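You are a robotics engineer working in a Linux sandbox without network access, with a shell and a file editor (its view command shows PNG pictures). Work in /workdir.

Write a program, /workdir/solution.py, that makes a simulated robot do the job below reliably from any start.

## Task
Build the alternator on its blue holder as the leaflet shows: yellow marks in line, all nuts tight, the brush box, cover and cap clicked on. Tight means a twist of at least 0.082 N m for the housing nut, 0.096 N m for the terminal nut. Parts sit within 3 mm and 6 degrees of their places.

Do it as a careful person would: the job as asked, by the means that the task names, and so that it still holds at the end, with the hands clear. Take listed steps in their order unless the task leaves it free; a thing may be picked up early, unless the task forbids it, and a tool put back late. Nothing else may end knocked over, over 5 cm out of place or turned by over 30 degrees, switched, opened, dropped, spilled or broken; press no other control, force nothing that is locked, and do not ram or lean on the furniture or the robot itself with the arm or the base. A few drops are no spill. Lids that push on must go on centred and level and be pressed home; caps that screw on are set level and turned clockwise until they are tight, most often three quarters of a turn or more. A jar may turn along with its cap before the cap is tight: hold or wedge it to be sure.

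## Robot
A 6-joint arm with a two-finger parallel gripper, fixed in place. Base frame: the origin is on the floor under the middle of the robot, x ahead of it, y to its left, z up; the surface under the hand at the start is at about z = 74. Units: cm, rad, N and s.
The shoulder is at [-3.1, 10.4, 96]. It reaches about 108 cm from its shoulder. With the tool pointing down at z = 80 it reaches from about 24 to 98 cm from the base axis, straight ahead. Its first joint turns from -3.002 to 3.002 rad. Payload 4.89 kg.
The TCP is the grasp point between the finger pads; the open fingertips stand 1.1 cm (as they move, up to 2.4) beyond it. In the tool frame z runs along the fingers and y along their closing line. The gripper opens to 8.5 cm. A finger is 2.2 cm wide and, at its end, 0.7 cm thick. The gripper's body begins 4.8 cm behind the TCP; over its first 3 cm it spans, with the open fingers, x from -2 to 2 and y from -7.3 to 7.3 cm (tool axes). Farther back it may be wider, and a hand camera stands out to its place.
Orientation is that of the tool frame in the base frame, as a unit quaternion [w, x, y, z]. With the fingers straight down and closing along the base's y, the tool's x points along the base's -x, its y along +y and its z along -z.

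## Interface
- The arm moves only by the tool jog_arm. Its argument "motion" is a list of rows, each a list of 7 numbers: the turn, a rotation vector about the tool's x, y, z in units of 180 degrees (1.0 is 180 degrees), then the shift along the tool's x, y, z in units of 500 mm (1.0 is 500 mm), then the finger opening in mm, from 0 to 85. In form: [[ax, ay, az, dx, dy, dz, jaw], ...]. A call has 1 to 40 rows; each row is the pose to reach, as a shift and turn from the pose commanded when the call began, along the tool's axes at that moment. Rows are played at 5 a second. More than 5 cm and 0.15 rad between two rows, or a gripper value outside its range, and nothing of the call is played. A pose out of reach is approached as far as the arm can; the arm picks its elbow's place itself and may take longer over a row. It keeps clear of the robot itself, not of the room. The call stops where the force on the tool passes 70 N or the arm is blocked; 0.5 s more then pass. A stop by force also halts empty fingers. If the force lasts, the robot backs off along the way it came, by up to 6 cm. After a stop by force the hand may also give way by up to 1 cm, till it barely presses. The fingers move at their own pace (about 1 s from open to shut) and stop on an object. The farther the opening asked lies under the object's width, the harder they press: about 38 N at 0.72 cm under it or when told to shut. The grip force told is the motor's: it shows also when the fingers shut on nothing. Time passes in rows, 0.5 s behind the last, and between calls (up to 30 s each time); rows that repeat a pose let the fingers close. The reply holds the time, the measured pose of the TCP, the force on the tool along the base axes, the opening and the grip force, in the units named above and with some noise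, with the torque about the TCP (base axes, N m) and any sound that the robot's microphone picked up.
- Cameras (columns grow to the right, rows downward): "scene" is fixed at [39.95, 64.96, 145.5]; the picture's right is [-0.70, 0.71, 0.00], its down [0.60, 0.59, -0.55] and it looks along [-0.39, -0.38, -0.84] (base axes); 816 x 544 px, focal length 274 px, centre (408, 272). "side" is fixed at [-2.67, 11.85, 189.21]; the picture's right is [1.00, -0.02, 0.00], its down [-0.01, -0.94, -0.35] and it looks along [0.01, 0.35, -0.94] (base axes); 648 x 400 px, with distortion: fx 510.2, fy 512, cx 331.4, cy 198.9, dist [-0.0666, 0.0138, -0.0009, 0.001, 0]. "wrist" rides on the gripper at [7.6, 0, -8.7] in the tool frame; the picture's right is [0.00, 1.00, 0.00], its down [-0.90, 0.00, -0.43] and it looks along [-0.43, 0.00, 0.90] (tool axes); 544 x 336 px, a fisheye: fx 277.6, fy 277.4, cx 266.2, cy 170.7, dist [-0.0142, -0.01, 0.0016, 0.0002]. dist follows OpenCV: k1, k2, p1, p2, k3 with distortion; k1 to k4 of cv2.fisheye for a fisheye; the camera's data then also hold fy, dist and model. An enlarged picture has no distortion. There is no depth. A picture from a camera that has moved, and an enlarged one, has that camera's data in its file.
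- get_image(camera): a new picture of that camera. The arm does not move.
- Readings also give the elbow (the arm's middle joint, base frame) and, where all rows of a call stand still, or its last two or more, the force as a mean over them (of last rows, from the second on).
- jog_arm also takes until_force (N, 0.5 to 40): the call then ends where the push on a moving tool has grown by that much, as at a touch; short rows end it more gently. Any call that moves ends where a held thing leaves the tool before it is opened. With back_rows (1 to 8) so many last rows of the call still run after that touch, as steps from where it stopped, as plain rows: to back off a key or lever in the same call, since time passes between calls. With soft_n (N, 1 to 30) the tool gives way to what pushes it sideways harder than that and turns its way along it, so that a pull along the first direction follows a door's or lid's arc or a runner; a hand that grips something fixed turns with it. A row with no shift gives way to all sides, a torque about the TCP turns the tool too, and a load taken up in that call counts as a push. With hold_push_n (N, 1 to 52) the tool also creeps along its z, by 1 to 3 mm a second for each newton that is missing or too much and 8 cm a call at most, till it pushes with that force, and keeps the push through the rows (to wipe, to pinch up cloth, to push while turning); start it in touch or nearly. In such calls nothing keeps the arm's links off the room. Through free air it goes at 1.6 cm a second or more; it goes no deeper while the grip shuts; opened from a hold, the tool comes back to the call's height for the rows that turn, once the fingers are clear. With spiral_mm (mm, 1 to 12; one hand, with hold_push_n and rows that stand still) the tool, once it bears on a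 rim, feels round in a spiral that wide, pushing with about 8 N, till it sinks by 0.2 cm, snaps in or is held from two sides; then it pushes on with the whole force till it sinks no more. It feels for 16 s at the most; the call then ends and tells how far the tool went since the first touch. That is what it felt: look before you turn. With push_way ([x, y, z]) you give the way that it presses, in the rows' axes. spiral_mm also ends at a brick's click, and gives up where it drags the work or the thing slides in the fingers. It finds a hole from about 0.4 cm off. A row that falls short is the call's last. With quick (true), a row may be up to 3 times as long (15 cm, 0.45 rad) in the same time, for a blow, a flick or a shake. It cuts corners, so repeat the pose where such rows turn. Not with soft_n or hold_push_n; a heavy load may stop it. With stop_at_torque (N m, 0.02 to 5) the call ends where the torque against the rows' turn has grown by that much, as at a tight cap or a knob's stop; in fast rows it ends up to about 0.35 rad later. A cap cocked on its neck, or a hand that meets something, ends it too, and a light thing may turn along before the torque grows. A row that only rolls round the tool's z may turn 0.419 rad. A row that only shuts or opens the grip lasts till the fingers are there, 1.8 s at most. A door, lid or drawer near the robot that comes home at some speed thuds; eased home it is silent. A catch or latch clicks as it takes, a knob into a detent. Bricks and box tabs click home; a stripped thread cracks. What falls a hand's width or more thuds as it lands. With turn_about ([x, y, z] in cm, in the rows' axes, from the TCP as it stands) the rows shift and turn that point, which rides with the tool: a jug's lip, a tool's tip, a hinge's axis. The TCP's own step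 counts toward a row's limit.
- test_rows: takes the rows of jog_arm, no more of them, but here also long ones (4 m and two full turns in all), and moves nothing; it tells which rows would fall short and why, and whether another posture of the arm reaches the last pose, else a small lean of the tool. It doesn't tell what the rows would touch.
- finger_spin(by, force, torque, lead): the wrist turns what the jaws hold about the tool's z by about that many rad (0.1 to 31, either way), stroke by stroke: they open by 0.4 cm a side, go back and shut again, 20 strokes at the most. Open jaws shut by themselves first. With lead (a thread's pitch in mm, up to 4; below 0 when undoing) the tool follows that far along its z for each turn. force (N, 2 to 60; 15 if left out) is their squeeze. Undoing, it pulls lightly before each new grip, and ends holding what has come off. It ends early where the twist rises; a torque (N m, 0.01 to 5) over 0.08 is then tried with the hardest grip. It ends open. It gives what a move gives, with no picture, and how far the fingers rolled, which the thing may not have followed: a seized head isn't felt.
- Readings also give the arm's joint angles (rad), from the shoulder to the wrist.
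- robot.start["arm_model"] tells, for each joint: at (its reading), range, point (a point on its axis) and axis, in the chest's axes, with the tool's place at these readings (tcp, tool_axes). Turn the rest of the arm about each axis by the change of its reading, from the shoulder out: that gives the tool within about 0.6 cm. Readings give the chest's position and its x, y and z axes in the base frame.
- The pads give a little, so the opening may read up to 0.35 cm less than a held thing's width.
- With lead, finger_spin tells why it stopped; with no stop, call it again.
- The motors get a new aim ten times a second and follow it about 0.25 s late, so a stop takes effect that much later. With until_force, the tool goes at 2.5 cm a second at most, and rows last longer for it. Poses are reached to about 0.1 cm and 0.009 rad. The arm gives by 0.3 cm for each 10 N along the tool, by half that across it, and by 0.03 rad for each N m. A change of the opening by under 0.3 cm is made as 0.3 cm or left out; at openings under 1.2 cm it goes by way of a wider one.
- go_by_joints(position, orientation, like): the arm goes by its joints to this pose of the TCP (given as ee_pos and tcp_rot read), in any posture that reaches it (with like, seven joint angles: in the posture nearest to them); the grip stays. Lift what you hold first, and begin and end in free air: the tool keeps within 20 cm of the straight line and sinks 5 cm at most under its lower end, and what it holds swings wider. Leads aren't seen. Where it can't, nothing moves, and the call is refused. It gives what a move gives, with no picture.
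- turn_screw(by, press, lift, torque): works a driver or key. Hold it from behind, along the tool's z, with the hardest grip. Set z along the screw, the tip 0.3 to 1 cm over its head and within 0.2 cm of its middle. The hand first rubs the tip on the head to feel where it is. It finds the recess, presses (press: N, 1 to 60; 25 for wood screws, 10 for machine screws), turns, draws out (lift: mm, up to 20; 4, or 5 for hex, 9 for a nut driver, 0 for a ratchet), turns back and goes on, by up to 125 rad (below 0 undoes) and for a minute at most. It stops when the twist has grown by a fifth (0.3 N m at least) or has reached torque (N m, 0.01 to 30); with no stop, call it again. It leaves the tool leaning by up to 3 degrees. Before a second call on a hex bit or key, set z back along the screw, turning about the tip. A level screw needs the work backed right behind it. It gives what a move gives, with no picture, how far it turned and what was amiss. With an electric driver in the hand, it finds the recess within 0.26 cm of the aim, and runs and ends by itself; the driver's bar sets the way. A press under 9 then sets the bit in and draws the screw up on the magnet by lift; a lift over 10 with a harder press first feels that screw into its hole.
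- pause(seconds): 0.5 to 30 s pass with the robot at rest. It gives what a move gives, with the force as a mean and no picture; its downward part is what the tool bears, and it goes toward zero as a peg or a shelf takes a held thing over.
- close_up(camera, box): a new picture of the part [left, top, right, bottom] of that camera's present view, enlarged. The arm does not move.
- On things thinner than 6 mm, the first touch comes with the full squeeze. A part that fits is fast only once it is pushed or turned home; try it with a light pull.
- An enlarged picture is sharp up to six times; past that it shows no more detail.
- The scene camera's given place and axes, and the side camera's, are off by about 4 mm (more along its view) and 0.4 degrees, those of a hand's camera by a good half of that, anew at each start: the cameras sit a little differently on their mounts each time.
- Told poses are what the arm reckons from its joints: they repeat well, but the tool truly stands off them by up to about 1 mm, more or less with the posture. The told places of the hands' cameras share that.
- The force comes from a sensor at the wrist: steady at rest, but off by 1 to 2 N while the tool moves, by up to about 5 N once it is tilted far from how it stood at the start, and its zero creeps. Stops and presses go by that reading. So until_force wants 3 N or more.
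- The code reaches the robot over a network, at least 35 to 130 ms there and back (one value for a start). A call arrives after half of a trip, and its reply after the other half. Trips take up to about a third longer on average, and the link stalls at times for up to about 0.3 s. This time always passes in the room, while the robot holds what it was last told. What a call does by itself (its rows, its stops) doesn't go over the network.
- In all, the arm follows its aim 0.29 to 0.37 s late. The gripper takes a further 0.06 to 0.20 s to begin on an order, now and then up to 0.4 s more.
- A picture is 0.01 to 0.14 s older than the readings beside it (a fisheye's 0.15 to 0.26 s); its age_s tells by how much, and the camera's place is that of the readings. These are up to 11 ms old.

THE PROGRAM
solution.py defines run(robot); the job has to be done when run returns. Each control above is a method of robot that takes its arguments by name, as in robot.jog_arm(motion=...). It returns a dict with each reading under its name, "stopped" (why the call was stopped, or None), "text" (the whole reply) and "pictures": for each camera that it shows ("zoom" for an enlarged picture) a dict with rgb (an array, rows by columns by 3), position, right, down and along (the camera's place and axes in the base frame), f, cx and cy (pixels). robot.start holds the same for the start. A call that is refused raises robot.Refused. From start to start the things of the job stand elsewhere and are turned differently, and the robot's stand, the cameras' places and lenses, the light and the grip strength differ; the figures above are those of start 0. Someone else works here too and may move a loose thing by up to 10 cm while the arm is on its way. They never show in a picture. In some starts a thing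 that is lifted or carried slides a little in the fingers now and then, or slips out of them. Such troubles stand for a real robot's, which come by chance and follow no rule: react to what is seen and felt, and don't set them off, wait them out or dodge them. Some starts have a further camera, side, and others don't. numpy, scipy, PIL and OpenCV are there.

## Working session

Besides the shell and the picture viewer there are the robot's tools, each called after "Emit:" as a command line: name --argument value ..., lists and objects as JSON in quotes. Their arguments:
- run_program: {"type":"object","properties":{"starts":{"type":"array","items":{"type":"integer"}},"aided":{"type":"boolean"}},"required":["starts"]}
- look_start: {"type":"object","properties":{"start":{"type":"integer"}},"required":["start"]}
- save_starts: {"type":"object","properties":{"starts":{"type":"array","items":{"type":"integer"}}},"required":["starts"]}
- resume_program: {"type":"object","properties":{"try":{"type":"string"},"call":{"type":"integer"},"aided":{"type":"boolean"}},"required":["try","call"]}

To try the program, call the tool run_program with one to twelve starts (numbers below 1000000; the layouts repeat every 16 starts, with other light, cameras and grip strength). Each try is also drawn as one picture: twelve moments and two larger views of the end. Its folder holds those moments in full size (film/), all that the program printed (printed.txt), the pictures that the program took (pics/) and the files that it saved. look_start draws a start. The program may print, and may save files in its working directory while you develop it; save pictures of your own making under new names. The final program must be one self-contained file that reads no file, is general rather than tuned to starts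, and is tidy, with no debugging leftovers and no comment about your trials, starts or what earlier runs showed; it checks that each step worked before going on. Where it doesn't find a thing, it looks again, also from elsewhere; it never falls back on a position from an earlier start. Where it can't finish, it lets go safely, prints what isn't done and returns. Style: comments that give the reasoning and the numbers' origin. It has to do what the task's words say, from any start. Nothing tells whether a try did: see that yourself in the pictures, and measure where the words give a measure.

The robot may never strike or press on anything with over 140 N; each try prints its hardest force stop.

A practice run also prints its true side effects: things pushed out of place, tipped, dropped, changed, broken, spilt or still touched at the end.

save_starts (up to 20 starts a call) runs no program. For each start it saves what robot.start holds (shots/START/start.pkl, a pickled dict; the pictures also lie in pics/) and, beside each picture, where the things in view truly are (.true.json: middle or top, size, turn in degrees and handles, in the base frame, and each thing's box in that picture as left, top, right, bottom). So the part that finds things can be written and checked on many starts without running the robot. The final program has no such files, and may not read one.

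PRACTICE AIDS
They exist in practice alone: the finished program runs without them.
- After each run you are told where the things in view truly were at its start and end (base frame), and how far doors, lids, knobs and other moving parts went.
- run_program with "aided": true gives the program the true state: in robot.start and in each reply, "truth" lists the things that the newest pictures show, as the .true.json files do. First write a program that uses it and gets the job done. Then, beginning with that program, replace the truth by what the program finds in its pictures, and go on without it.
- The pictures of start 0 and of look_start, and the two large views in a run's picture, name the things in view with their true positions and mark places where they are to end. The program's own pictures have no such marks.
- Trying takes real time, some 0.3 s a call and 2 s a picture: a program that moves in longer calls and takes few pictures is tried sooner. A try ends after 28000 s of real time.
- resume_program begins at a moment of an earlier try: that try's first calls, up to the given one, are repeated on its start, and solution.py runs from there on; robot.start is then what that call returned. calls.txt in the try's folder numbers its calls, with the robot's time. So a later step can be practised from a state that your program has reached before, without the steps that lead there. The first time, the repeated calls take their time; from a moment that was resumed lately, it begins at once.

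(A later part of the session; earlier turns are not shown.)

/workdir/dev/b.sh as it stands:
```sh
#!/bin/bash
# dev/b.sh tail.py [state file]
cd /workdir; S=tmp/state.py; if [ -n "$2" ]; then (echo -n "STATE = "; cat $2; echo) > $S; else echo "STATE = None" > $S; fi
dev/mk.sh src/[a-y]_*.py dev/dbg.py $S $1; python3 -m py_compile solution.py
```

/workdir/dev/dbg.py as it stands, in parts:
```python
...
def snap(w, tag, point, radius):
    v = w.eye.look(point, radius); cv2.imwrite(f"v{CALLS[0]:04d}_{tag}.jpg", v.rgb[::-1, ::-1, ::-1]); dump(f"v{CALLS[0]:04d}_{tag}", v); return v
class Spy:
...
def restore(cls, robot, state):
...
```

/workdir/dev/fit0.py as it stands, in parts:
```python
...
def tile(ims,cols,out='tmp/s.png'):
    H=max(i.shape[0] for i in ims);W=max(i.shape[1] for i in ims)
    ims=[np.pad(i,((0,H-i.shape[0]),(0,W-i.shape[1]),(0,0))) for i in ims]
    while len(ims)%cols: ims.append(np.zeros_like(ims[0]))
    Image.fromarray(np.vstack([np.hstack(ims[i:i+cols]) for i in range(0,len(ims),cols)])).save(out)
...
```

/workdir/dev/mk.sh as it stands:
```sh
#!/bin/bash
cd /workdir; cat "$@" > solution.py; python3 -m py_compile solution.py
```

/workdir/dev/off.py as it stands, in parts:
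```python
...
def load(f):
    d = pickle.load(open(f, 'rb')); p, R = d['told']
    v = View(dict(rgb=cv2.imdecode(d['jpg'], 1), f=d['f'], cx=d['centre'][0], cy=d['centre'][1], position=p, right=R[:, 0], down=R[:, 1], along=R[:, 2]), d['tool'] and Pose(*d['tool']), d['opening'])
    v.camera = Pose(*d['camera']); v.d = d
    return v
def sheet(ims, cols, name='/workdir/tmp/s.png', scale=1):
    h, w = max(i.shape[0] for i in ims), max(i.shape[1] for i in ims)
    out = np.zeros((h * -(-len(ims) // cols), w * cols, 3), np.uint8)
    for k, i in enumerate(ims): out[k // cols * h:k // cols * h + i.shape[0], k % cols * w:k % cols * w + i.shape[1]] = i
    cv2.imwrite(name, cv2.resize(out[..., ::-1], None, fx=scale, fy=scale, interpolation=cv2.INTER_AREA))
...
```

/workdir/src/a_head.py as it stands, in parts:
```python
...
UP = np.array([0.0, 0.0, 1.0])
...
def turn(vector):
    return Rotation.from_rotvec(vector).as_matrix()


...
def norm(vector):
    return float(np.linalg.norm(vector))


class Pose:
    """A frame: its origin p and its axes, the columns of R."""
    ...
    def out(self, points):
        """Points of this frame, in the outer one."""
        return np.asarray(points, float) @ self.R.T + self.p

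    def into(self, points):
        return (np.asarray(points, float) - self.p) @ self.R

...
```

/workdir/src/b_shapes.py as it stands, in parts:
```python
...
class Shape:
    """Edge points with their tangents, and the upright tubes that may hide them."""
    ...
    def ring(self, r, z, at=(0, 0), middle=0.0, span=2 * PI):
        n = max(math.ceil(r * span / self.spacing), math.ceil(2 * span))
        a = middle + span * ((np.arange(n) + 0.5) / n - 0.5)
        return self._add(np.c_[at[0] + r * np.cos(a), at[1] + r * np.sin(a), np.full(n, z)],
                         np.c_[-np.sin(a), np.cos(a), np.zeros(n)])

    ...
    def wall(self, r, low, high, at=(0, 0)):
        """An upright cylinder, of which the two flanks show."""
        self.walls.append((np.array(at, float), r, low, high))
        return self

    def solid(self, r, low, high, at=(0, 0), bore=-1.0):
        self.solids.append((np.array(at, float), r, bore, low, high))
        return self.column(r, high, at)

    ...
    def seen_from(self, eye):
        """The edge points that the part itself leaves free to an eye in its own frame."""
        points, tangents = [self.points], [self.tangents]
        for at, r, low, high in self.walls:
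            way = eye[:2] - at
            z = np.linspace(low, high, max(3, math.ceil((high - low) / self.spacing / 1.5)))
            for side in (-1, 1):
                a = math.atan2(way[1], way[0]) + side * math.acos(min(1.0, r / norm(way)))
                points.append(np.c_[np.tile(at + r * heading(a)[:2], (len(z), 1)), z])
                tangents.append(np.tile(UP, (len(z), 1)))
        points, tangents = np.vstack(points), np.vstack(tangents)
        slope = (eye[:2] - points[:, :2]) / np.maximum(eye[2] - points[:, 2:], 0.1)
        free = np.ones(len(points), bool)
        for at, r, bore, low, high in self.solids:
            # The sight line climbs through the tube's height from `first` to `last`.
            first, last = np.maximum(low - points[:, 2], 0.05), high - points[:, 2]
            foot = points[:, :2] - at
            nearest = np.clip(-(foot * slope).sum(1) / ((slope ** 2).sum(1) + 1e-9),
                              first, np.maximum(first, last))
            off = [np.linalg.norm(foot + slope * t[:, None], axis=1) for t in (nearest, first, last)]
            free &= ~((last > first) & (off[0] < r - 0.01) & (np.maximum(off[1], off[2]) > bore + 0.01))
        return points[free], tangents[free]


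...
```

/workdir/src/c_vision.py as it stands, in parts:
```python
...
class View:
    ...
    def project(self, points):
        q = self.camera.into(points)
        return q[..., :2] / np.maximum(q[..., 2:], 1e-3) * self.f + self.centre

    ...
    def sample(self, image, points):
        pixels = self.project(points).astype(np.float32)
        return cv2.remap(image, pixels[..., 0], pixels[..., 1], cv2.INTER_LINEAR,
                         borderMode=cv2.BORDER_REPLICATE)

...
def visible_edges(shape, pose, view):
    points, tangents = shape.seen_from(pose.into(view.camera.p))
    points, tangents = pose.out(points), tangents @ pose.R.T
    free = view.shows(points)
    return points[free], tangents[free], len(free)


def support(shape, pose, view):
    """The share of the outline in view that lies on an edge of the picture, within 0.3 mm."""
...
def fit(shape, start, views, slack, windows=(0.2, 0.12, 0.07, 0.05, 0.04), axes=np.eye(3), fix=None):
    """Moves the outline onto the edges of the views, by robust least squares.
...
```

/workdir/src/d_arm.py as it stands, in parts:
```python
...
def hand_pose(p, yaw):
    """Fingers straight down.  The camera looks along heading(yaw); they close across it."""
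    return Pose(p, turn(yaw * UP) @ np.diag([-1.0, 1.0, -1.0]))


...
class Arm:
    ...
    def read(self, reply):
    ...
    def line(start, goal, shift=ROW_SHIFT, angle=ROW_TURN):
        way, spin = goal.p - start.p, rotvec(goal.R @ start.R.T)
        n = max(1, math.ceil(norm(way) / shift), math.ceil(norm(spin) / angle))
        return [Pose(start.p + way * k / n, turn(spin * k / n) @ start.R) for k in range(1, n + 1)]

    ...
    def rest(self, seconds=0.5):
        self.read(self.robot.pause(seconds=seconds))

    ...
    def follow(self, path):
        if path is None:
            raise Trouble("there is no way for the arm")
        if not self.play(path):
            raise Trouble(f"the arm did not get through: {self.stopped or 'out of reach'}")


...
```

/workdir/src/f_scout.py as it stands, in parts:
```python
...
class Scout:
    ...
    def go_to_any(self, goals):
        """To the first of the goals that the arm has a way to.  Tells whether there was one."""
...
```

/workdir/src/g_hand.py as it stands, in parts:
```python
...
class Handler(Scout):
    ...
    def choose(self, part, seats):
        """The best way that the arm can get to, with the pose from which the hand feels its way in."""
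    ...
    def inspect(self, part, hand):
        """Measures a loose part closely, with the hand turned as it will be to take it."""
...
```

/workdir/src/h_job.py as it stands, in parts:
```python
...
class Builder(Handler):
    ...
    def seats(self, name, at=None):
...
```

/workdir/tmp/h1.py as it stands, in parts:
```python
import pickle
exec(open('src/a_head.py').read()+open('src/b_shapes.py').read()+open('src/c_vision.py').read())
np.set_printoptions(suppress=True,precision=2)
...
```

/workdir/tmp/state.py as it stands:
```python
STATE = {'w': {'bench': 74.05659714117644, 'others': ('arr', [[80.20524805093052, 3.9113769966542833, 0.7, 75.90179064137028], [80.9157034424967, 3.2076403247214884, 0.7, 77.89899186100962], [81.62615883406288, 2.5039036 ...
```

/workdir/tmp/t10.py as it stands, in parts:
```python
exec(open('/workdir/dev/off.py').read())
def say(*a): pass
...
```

View /workdir/tmp/s.png

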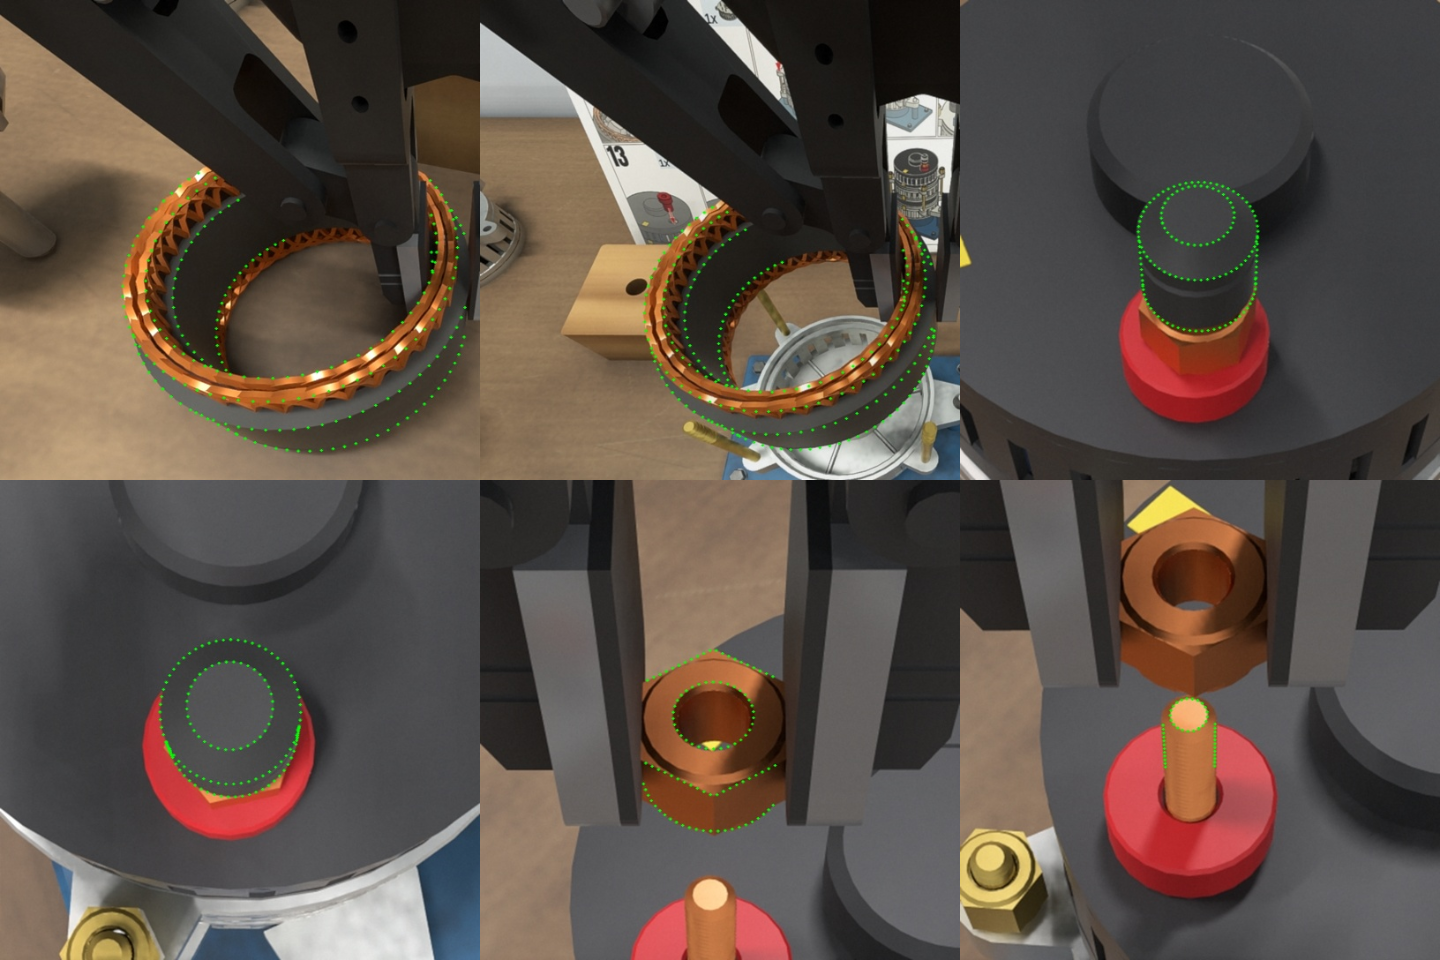

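```bash
cd /workdir; cat dev/js.py; python3 dev/js.py 026 2 700 0207 0209 0211 0225
```

```text
import sys,glob,cv2,numpy as np,os
# dev/js.py run cols size pattern... : contact sheet of the v*.jpg files of a run
run=sorted(glob.glob(f'/workdir/runs/{int(sys.argv[1]):03d}_*'))[0]; cols,size=int(sys.argv[2]),int(sys.argv[3])
fs=sorted({f for p in (sys.argv[4:] or ['']) for f in glob.glob(f'{run}/v*{p}*.jpg')})
ims=[]
for f in fs:
    im=cv2.imread(f); im=cv2.resize(im,(size,size*im.shape[0]//im.shape[1]),interpolation=cv2.INTER_AREA); im=np.pad(im,((0,max(0,size-im.shape[0])),(0,0),(0,0)))[:size]
    cv2.putText(im,os.path.basename(f)[1:-4],(3,14),0,0.45,(0,255,255),1); ims.append(im)
while len(ims)%cols: ims.append(np.zeros_like(ims[0]))
cv2.imwrite('/workdir/tmp/s.png',np.vstack([np.hstack(ims[i:i+cols]) for i in range(0,len(ims),cols)])); print(len(fs))
4
```

View /workdir/tmp/s.png

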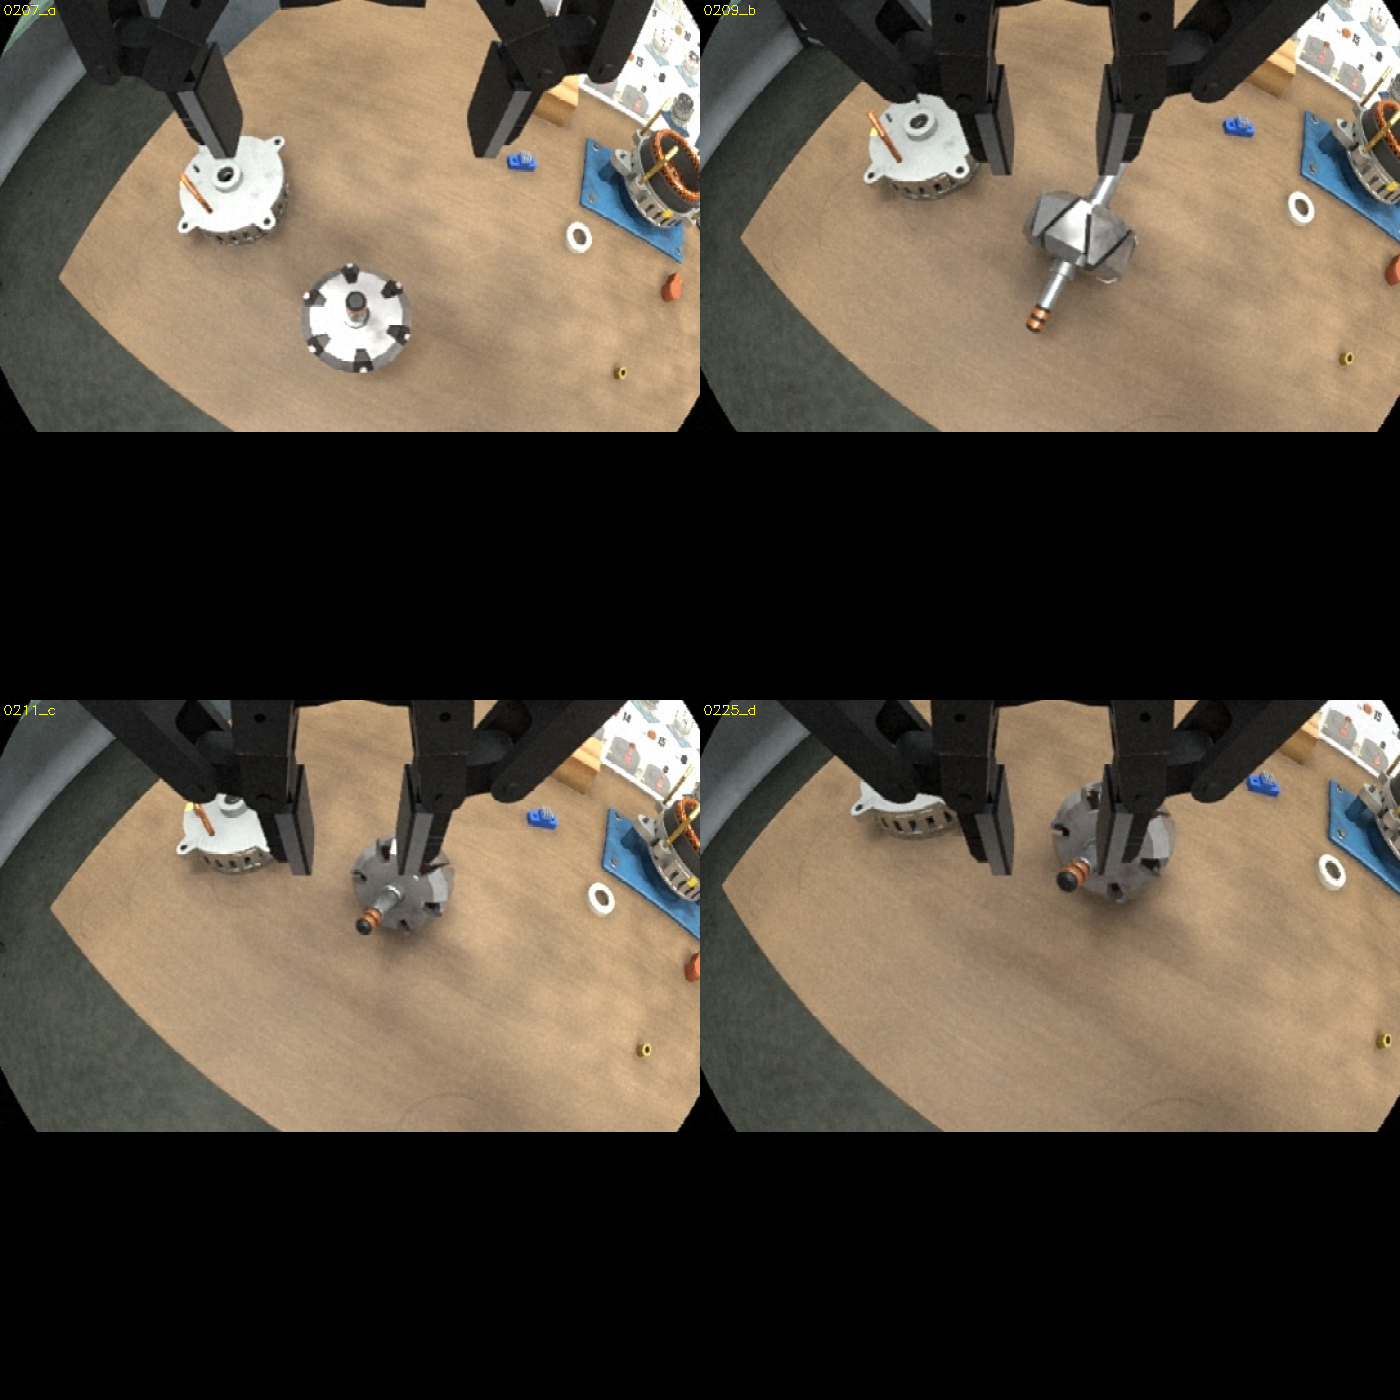

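```bash
cd /workdir; cat > dev/r3.py <<'EOF'
def run(robot):
    robot = Spy(robot)
    w = restore(Builder, robot, STATE)
    arm = w.arm
    part = w.part("rotor"); seats = w.seats("rotor")
    choice, _ = w.choose(part, seats)
    w.inspect(part, choice.hand)
    choice, path = w.choose(part, seats)
    arm.follow(path)
    mid = np.array([14.8, 49.2, 77.9])
    arm.jaw = 8.5
    for yaw, h, aside in ((0.8, 15, 4), (0.8, 12, -3), (2.35, 14, 5), (2.35, 12, -3), (3.9, 14, 4), (-0.8, 14, 4)):
        hand = hand_pose(mid + h * UP, yaw) @ Pose((-aside, 0, 0))
        if w.go_to_any([hand]):
            arm.rest(); snap(w, "lying", mid, 8.5)
EOF
dev/b.sh dev/r3.py runs/025_start1/state_0200_stator.txt; cat dev/off.py
```

```text
import pickle, glob, sys, time
for f in sorted(glob.glob('/workdir/src/[a-y]_*.py')): exec(open(f).read())
np.set_printoptions(suppress=True, precision=2, linewidth=170)
def load(f):
    d = pickle.load(open(f, 'rb')); p, R = d['told']
    v = View(dict(rgb=cv2.imdecode(d['jpg'], 1), f=d['f'], cx=d['centre'][0], cy=d['centre'][1], position=p, right=R[:, 0], down=R[:, 1], along=R[:, 2]), d['tool'] and Pose(*d['tool']), d['opening'])
    v.camera = Pose(*d['camera']); v.d = d
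    return v
def sheet(ims, cols, name='/workdir/tmp/s.png', scale=1):
    h, w = max(i.shape[0] for i in ims), max(i.shape[1] for i in ims)
    out = np.zeros((h * -(-len(ims) // cols), w * cols, 3), np.uint8)
    for k, i in enumerate(ims): out[k // cols * h:k // cols * h + i.shape[0], k % cols * w:k % cols * w + i.shape[1]] = i
    cv2.imwrite(name, cv2.resize(out[..., ::-1], None, fx=scale, fy=scale, interpolation=cv2.INTER_AREA))
RUNS = sorted(glob.glob('/workdir/runs/01[89]_*/truth.pk'), key=lambda f: int(f.split('start')[1].split('/')[0]))
NAMES = {'wound stator': 'stator', 'small rotor': 'rotor', 'bearing sleeve': 'sleeve', 'small rectifier': 'rectifier', 'blue regulator': 'regulator', 'terminal bush': 'bush', 'end cover': 'cover', 'terminal cap': 'cap'}
def survey(f):
    d = pickle.load(open(f, 'rb')); H = Pose(*d['holder']); things = []
    for t in d['truth']:
        n = NAMES.get(t['name'], t['name']); pose = Pose.level([*t['centre'][:2], t['foot_top_z'][0]], math.radians(t['yaw']))
        off = {'rectifier': (0, -1.33, 0), 'brush box': (0, .68, 0), 'drive end housing': (-.28, 0, 0)}.get(n, (0, 0, 0))
        things.append((n, pose @ Pose(off)))
    return H, [load(g) for g in sorted(glob.glob(f.replace('truth.pk', 's*.pk')))], things
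```

Emit:
resume_program --try "025_start1" --call 200 --aided true

```text
start 1: the program ran to its end; ended at 362 s after 32 calls; force stops 0; side effects: none; picture: runs/027_start1/film.png
truly, at the start (base frame, cm): drive end housing middle [26.1, 37.8, 78.9], turned -61.0 degrees; large bearing middle [77.8, 34.5, 74.5], turned 165.0 degrees; wound stator middle [26.2, 65.4, 76.2], turned -69.0 degrees; small rotor middle [41.7, 55.2, 80.9], turned -100.0 degrees; small bearing middle [46.7, 13.6, 74.4], turned 80.0 degrees; bearing sleeve middle [35.5, 44.7, 74.5], turned 162.0 degrees; slip ring housing middle [2.7, 60.9, 79.0], turned -108.0 degrees; small rectifier middle [65.0, 36.6, 75.0], turned 162.0 degrees; blue regulator middle [52.9, 57.1, 75.0], turned -38.0 degrees; terminal bush middle [60.9, 19.6, 75.2], turned -132.0 degrees; housing nut middle [60.1, 25.6, 74.5], turned 150.0 degrees; housing nut middle [89.8, 18.7, 74.5], turned -126.0 degrees; housing nut middle [33.8, 29.0, 74.5], turned 71.0 degrees; housing nut middle [66.9, 26.5, 74.5], turned -65.0 degrees; brush box middle [46.8, 33.3, 75.0], turned 112.0 degrees; end cover middle [75.9, 17.7, 76.3], turned 38.0 degrees
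truly, at the end (base frame, cm): drive end housing middle [49.1, 45.2, 82.5], turned -45.0 degrees; large bearing middle [49.0, 45.4, 78.6], turned 143.0 degrees; wound stator middle [48.9, 45.4, 81.8], turned -98.0 degrees; small rotor middle [14.8, 49.2, 77.9], turned -58.0 degrees; small bearing middle [46.7, 13.6, 74.4], turned 80.0 degrees; bearing sleeve middle [35.5, 44.7, 74.5], turned 162.0 degrees; slip ring housing middle [2.7, 60.9, 79.0], turned -108.0 degrees; small rectifier middle [65.0, 36.6, 75.0], turned 162.0 degrees; blue regulator middle [33.4, 55.2, 75.0], turned -20.0 degrees; terminal bush middle [60.9, 19.6, 75.2], turned -132.0 degrees; housing nut middle [60.1, 25.6, 74.5], turned 150.0 degrees; housing nut middle [89.8, 18.7, 74.5], turned -126.0 degrees; housing nut middle [33.8, 29.0, 74.5], turned 71.0 degrees; housing nut middle [66.9, 26.5, 74.5], turned -65.0 degrees; brush box middle [46.8, 33.3, 75.0], turned 112.0 degrees; end cover middle [75.9, 17.7, 76.3], turned 38.0 degrees
[205 328s] look rotor [10.106 44.531 74.09 ] 0.0 tilt 0.000 sup 0.67
```

```bash
cd /workdir; python3 dev/js.py 027 3 544 lying
```

```text
6
```

View /workdir/tmp/s.png

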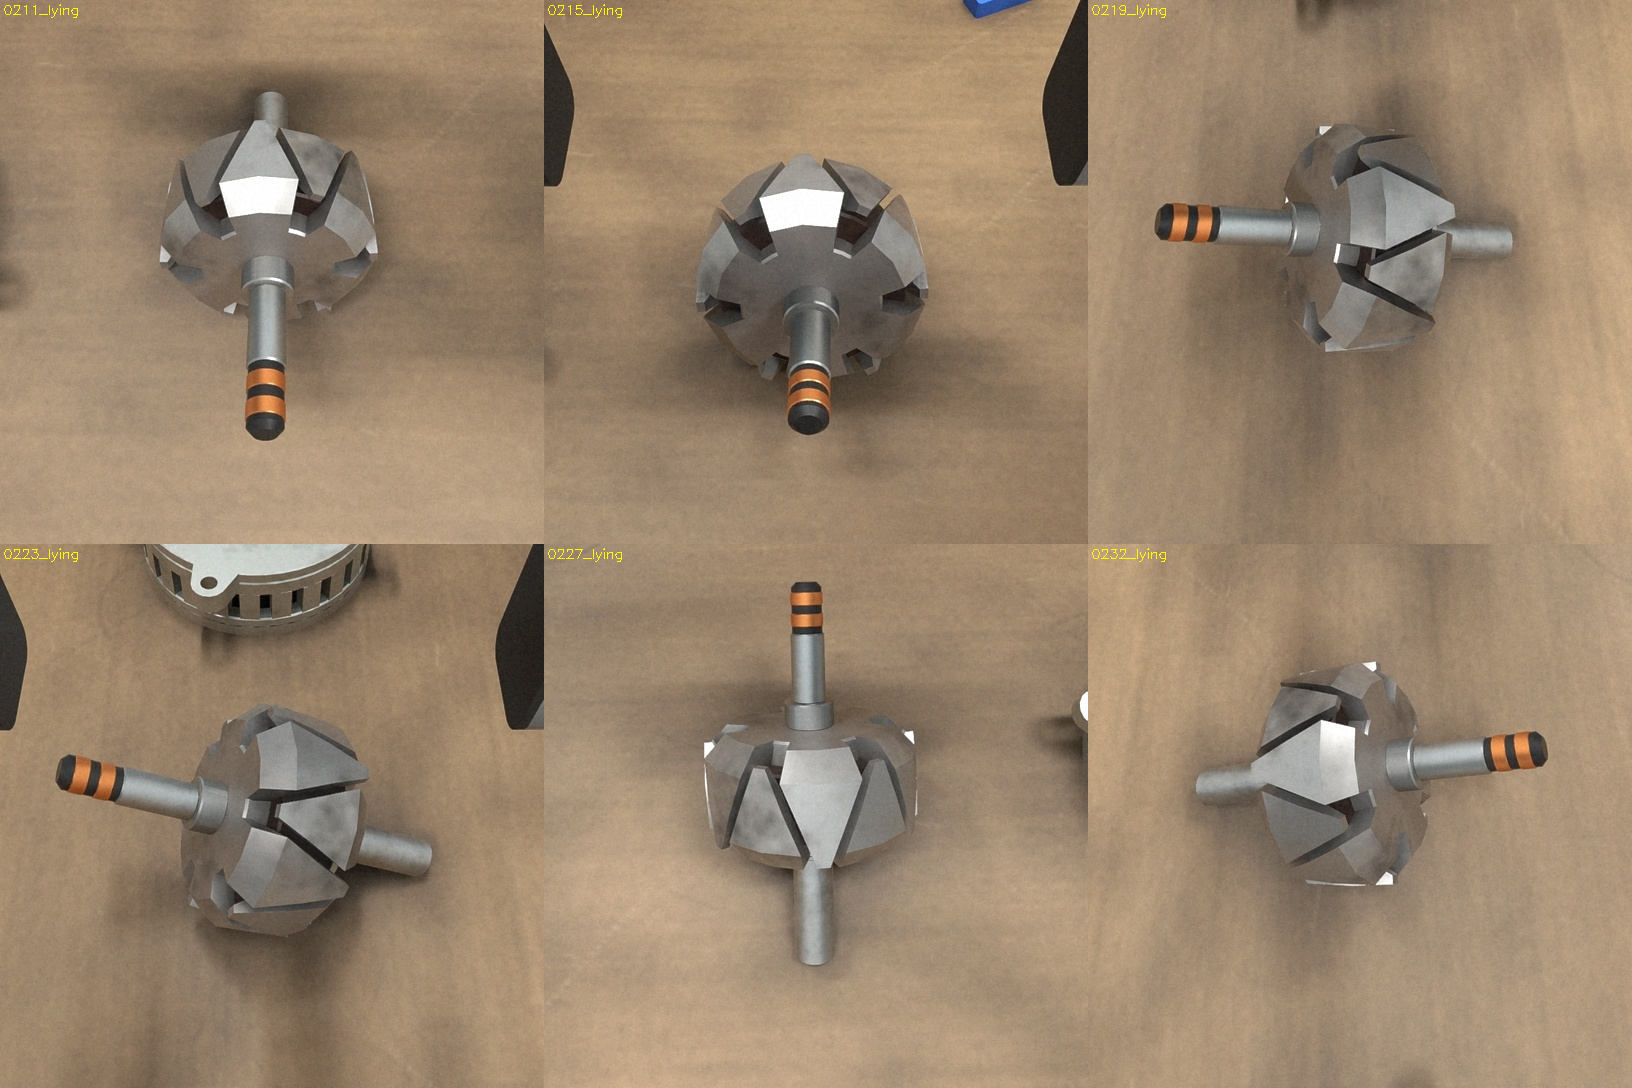

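```bash
cd /workdir; cp -r src old/src_0400; python3 - <<'EOF'
import re
p='src/b_shapes.py'; s=open(p).read()
old=s[s.index("        slope = (eye[:2] - points[:, :2]) / np.maximum"):s.index("        return points[free], tangents[free]\n")]
new='''        way = (eye - points) / np.linalg.norm(eye - points, axis=1, keepdims=True)
        slope, free = way[:, :2], np.ones(len(points), bool)
        for at, r, bore, low, high in self.solids:
            # The sight line is within the tube's height from `first` to `last` cm along it.
            ends = (np.array([[low], [high]]) - points[:, 2]) / (way[:, 2] + 1e-9)
            first, last = np.maximum(ends.min(0), 0.06), ends.max(0)
            foot = points[:, :2] - at
            nearest = np.clip(-(foot * slope).sum(1) / ((slope ** 2).sum(1) + 1e-9),
                              first, np.maximum(first, last))
            off = [np.linalg.norm(foot + slope * t[:, None], axis=1) for t in (nearest, first, last)]
            free &= ~((last > first) & (off[0] < r - 0.01) & (np.maximum(off[1], off[2]) > bore + 0.01))
'''
s=s.replace(old,new); open(p,'w').write(s)
EOF
cat > tmp/u1.py <<'EOF'
exec(open('/workdir/dev/off.py').read())
views=[load(f) for f in sorted(glob.glob('/workdir/runs/027_start1/v*lying.pk'))]
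s=Shape(0.12,0).ring(0.36,13.79).wall(0.591,9.7,13.3).solid(0.591,8.7,13.5).ring(0.881,9.51).ring(0.881,8.7).solid(0.881,8.7,9.51)
s.ring(0.75,0.0).wall(0.75,0.1,4.2).solid(0.75,0,4.5).solid(3.5,5.2,7.9).solid(2.8,4.4,8.68)
R=turn(UP*math.radians(-133))@turn([0,1.065,0]); pose=Pose(np.array([14.8,49.2,77.9])-R[:,2]*6.9,R)
for w in ((0.8,0.5,0.3,0.2),(0.1,0.07,0.05,0.04)):
    pose=fit(s,pose,views,(1,1,1,.2,.2,.2),w)
print(pose.p,pose.tilt,[round(support(s,pose,v),2) for v in views])
ims=[]
# rectify: plane through the axis facing the camera
for v in views[2:]:
    z=pose.R[:,2]; e=v.camera.p-pose.out([0,0,7]); x=np.cross(z,e); x/=norm(x)
    a,b=np.meshgrid(np.arange(-.5,14.5,.0125),np.arange(-4.2,4.2,.0125))
    pts=pose.p+a[...,None]*z+b[...,None]*x
    im=v.sample(v.rgb,pts).copy()
    for k in range(15): cv2.line(im,(int((k+.5)*80),0),(int((k+.5)*80),40),(0,255,0)); cv2.putText(im,str(k),(int((k+.5)*80),60),0,.5,(0,255,0))
    for k in range(-4,5): cv2.line(im,(0,int((k+4.2)*80)),(30,int((k+4.2)*80)),(0,255,0))
    ims.append(im)
sheet(ims,2,scale=.8)
# brightness profile along the shaft's near side
for v in views:
    e=pose.into(v.camera.p); u=e[:2]/norm(e[:2]); zz=np.arange(11.3,13.9,.01)
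    pts=pose.out(np.c_[np.tile(.591*u,(len(zz),1)),zz]); c=v.sample(v.image,pts[None])[0]; g=np.linalg.norm(np.gradient(c,axis=0),axis=1)
    print([round(zz[i],2) for i in range(1,len(zz)-1) if g[i]>g[i-1] and g[i]>=g[i+1] and g[i]>.35*g.max()])
EOF
python3 tmp/u1.py
```

```text
[18.89 53.45 74.3 ] 1.0362460242477969 [0.72, 0.68, 0.74, 0.63, 0.59, 0.61]
[np.float64(12.0), np.float64(12.03), np.float64(12.27), np.float64(12.72), np.float64(13.03), np.float64(13.48)]
[np.float64(11.97), np.float64(12.1), np.float64(12.13), np.float64(12.29), np.float64(12.35), np.float64(12.83), np.float64(13.06), np.float64(13.11), np.float64(13.59), np.float64(13.64)]
[np.float64(12.02), np.float64(12.28), np.float64(12.72), np.float64(12.75), np.float64(13.03), np.float64(13.48)]
[np.float64(12.02), np.float64(12.3), np.float64(12.74), np.float64(13.05), np.float64(13.49)]
[np.float64(11.93), np.float64(11.98), np.float64(12.21), np.float64(12.25), np.float64(12.29), np.float64(12.7), np.float64(12.74), np.float64(12.97), np.float64(13.0), np.float64(13.05), np.float64(13.43), np.float64(13.46), np.float64(13.76), np.float64(13.79)]
[np.float64(12.03), np.float64(12.3), np.float64(12.72), np.float64(13.03), np.float64(13.47), np.float64(13.5)]
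```

View /workdir/tmp/s.png

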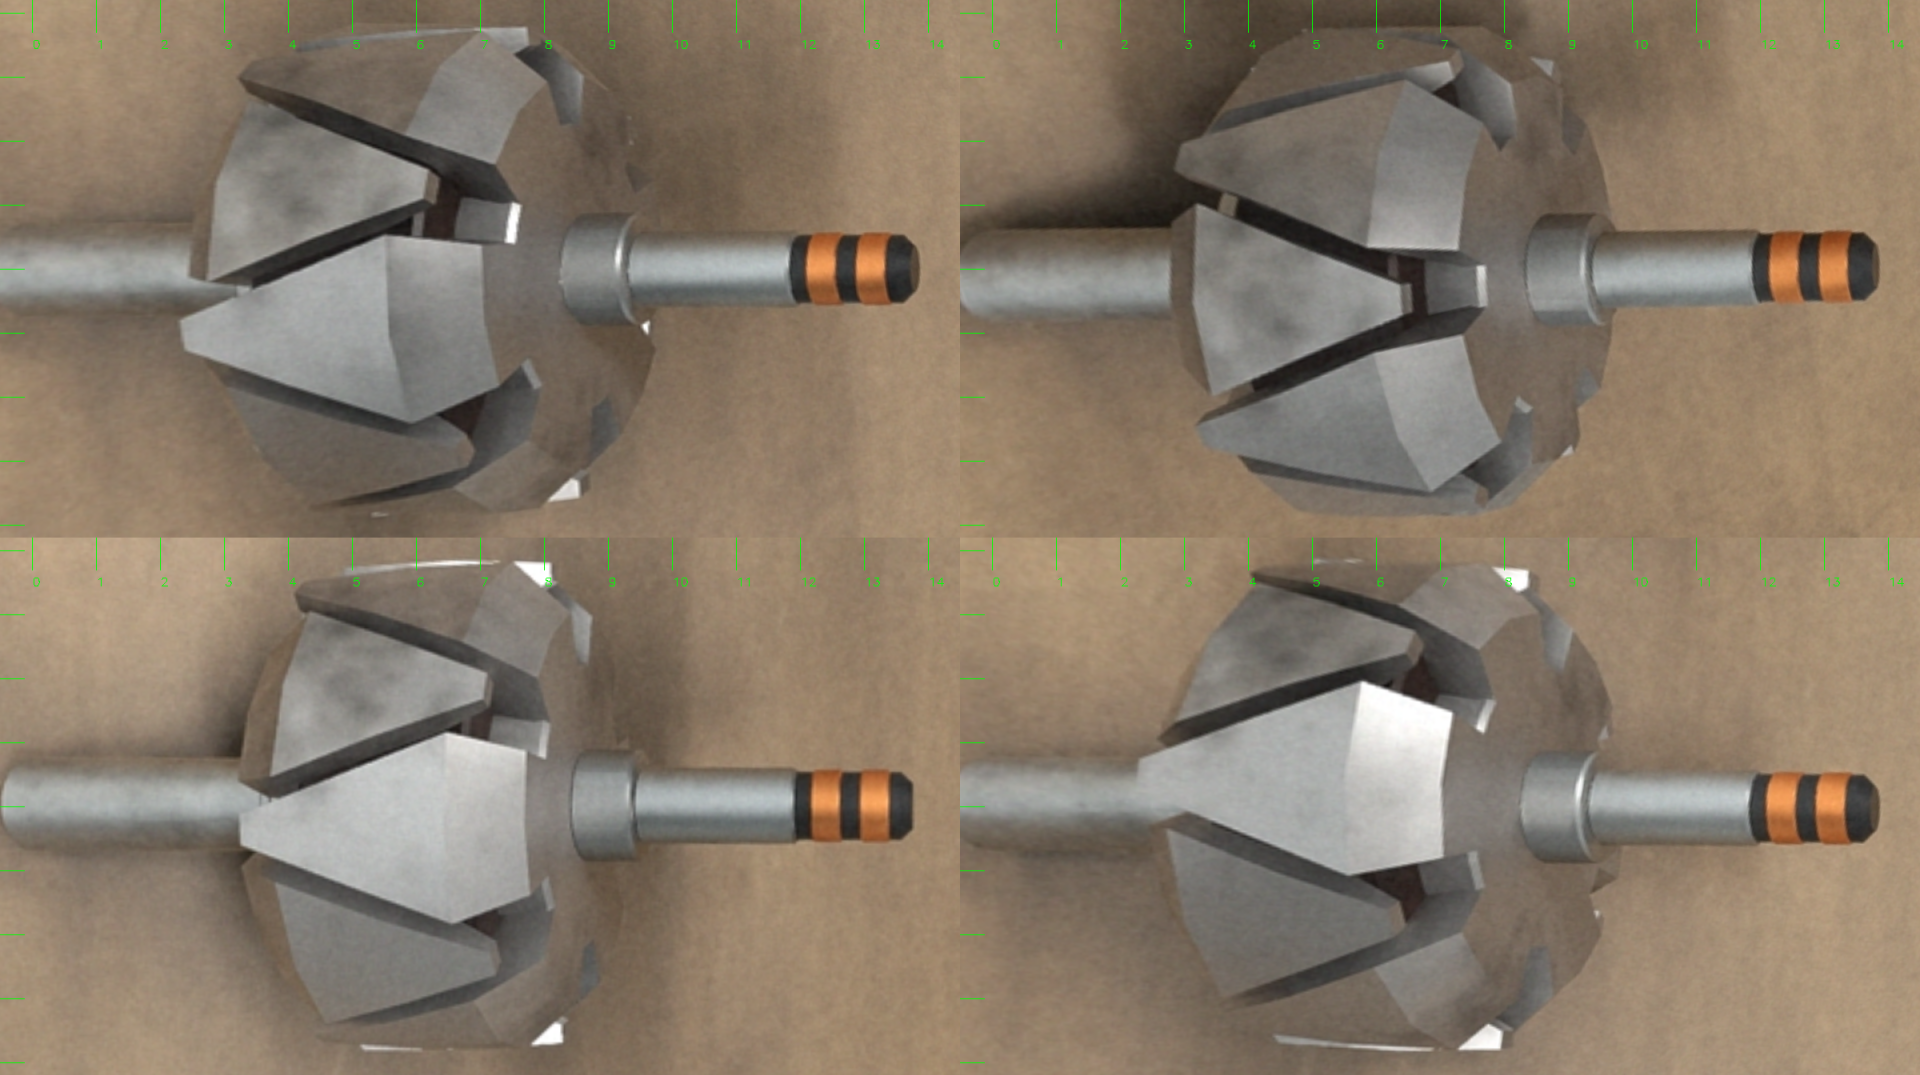

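```bash
cd /workdir; cat > tmp/u1.py <<'EOF'
exec(open('/workdir/dev/off.py').read())
views=[load(f) for f in sorted(glob.glob('/workdir/runs/027_start1/v*lying.pk'))]
s=Shape(0.12,0).ring(0.36,13.79).wall(0.591,9.7,13.3).solid(0.591,8.7,13.5).ring(0.881,9.51).ring(0.881,8.7).solid(0.881,8.7,9.51)
for z in (12.02,12.29,12.73,13.03,13.48): s.ring(.6,z)
s.ring(0.75,0.0).wall(0.75,0.1,4.2).solid(0.75,0,4.5).solid(3.5,4.8,7.9).solid(2.8,4.0,8.68)
for t in (1.05,1.08,1.11):
  R=turn(UP*math.radians(-133))@turn([0,t,0]); pose=Pose(np.array([14.8,49.2,77.9])-R[:,2]*6.9,R)
  for w in ((0.5,0.4,0.3,0.3,0.2,0.2),(0.1,0.1,0.07,0.05,0.04)):
    pose=fit(s,pose,views,(1,1,1,.2,.2,.2),w)
  print(pose.p,pose.out([0,0,6.9]),pose.tilt,[round(support(s,pose,v),2) for v in views])
ims=[]
for v in views:
    im=v.rgb.copy()
    for u in v.project(visible_edges(s,pose,v)[0]): cv2.circle(im,(int(u[0]*8),int(u[1]*8)),8,(0,255,0),-1,cv2.LINE_AA,3)
    b=Shape(.2,0).ring(3.74,4.8).ring(3.74,7.8).ring(2.9,8.7).solid(3.74,4.8,7.8)
    for u in v.project(visible_edges(b,pose,v)[0]): cv2.circle(im,(int(u[0]*8),int(u[1]*8)),8,(255,0,0),-1,cv2.LINE_AA,3)
    ims.append(im)
sheet(ims,3)
EOF
python3 tmp/u1.py
```

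```text
[18.9  53.45 74.26] [14.73 49.2  77.75] 1.0410024896352315 [0.64, 0.67, 0.73, 0.64, 0.69, 0.67]
[18.9  53.45 74.26] [14.73 49.2  77.75] 1.040970589715853 [0.64, 0.68, 0.72, 0.63, 0.69, 0.67]
[18.9  53.45 74.26] [14.73 49.2  77.75] 1.0410461960308 [0.64, 0.68, 0.73, 0.63, 0.69, 0.66]
```

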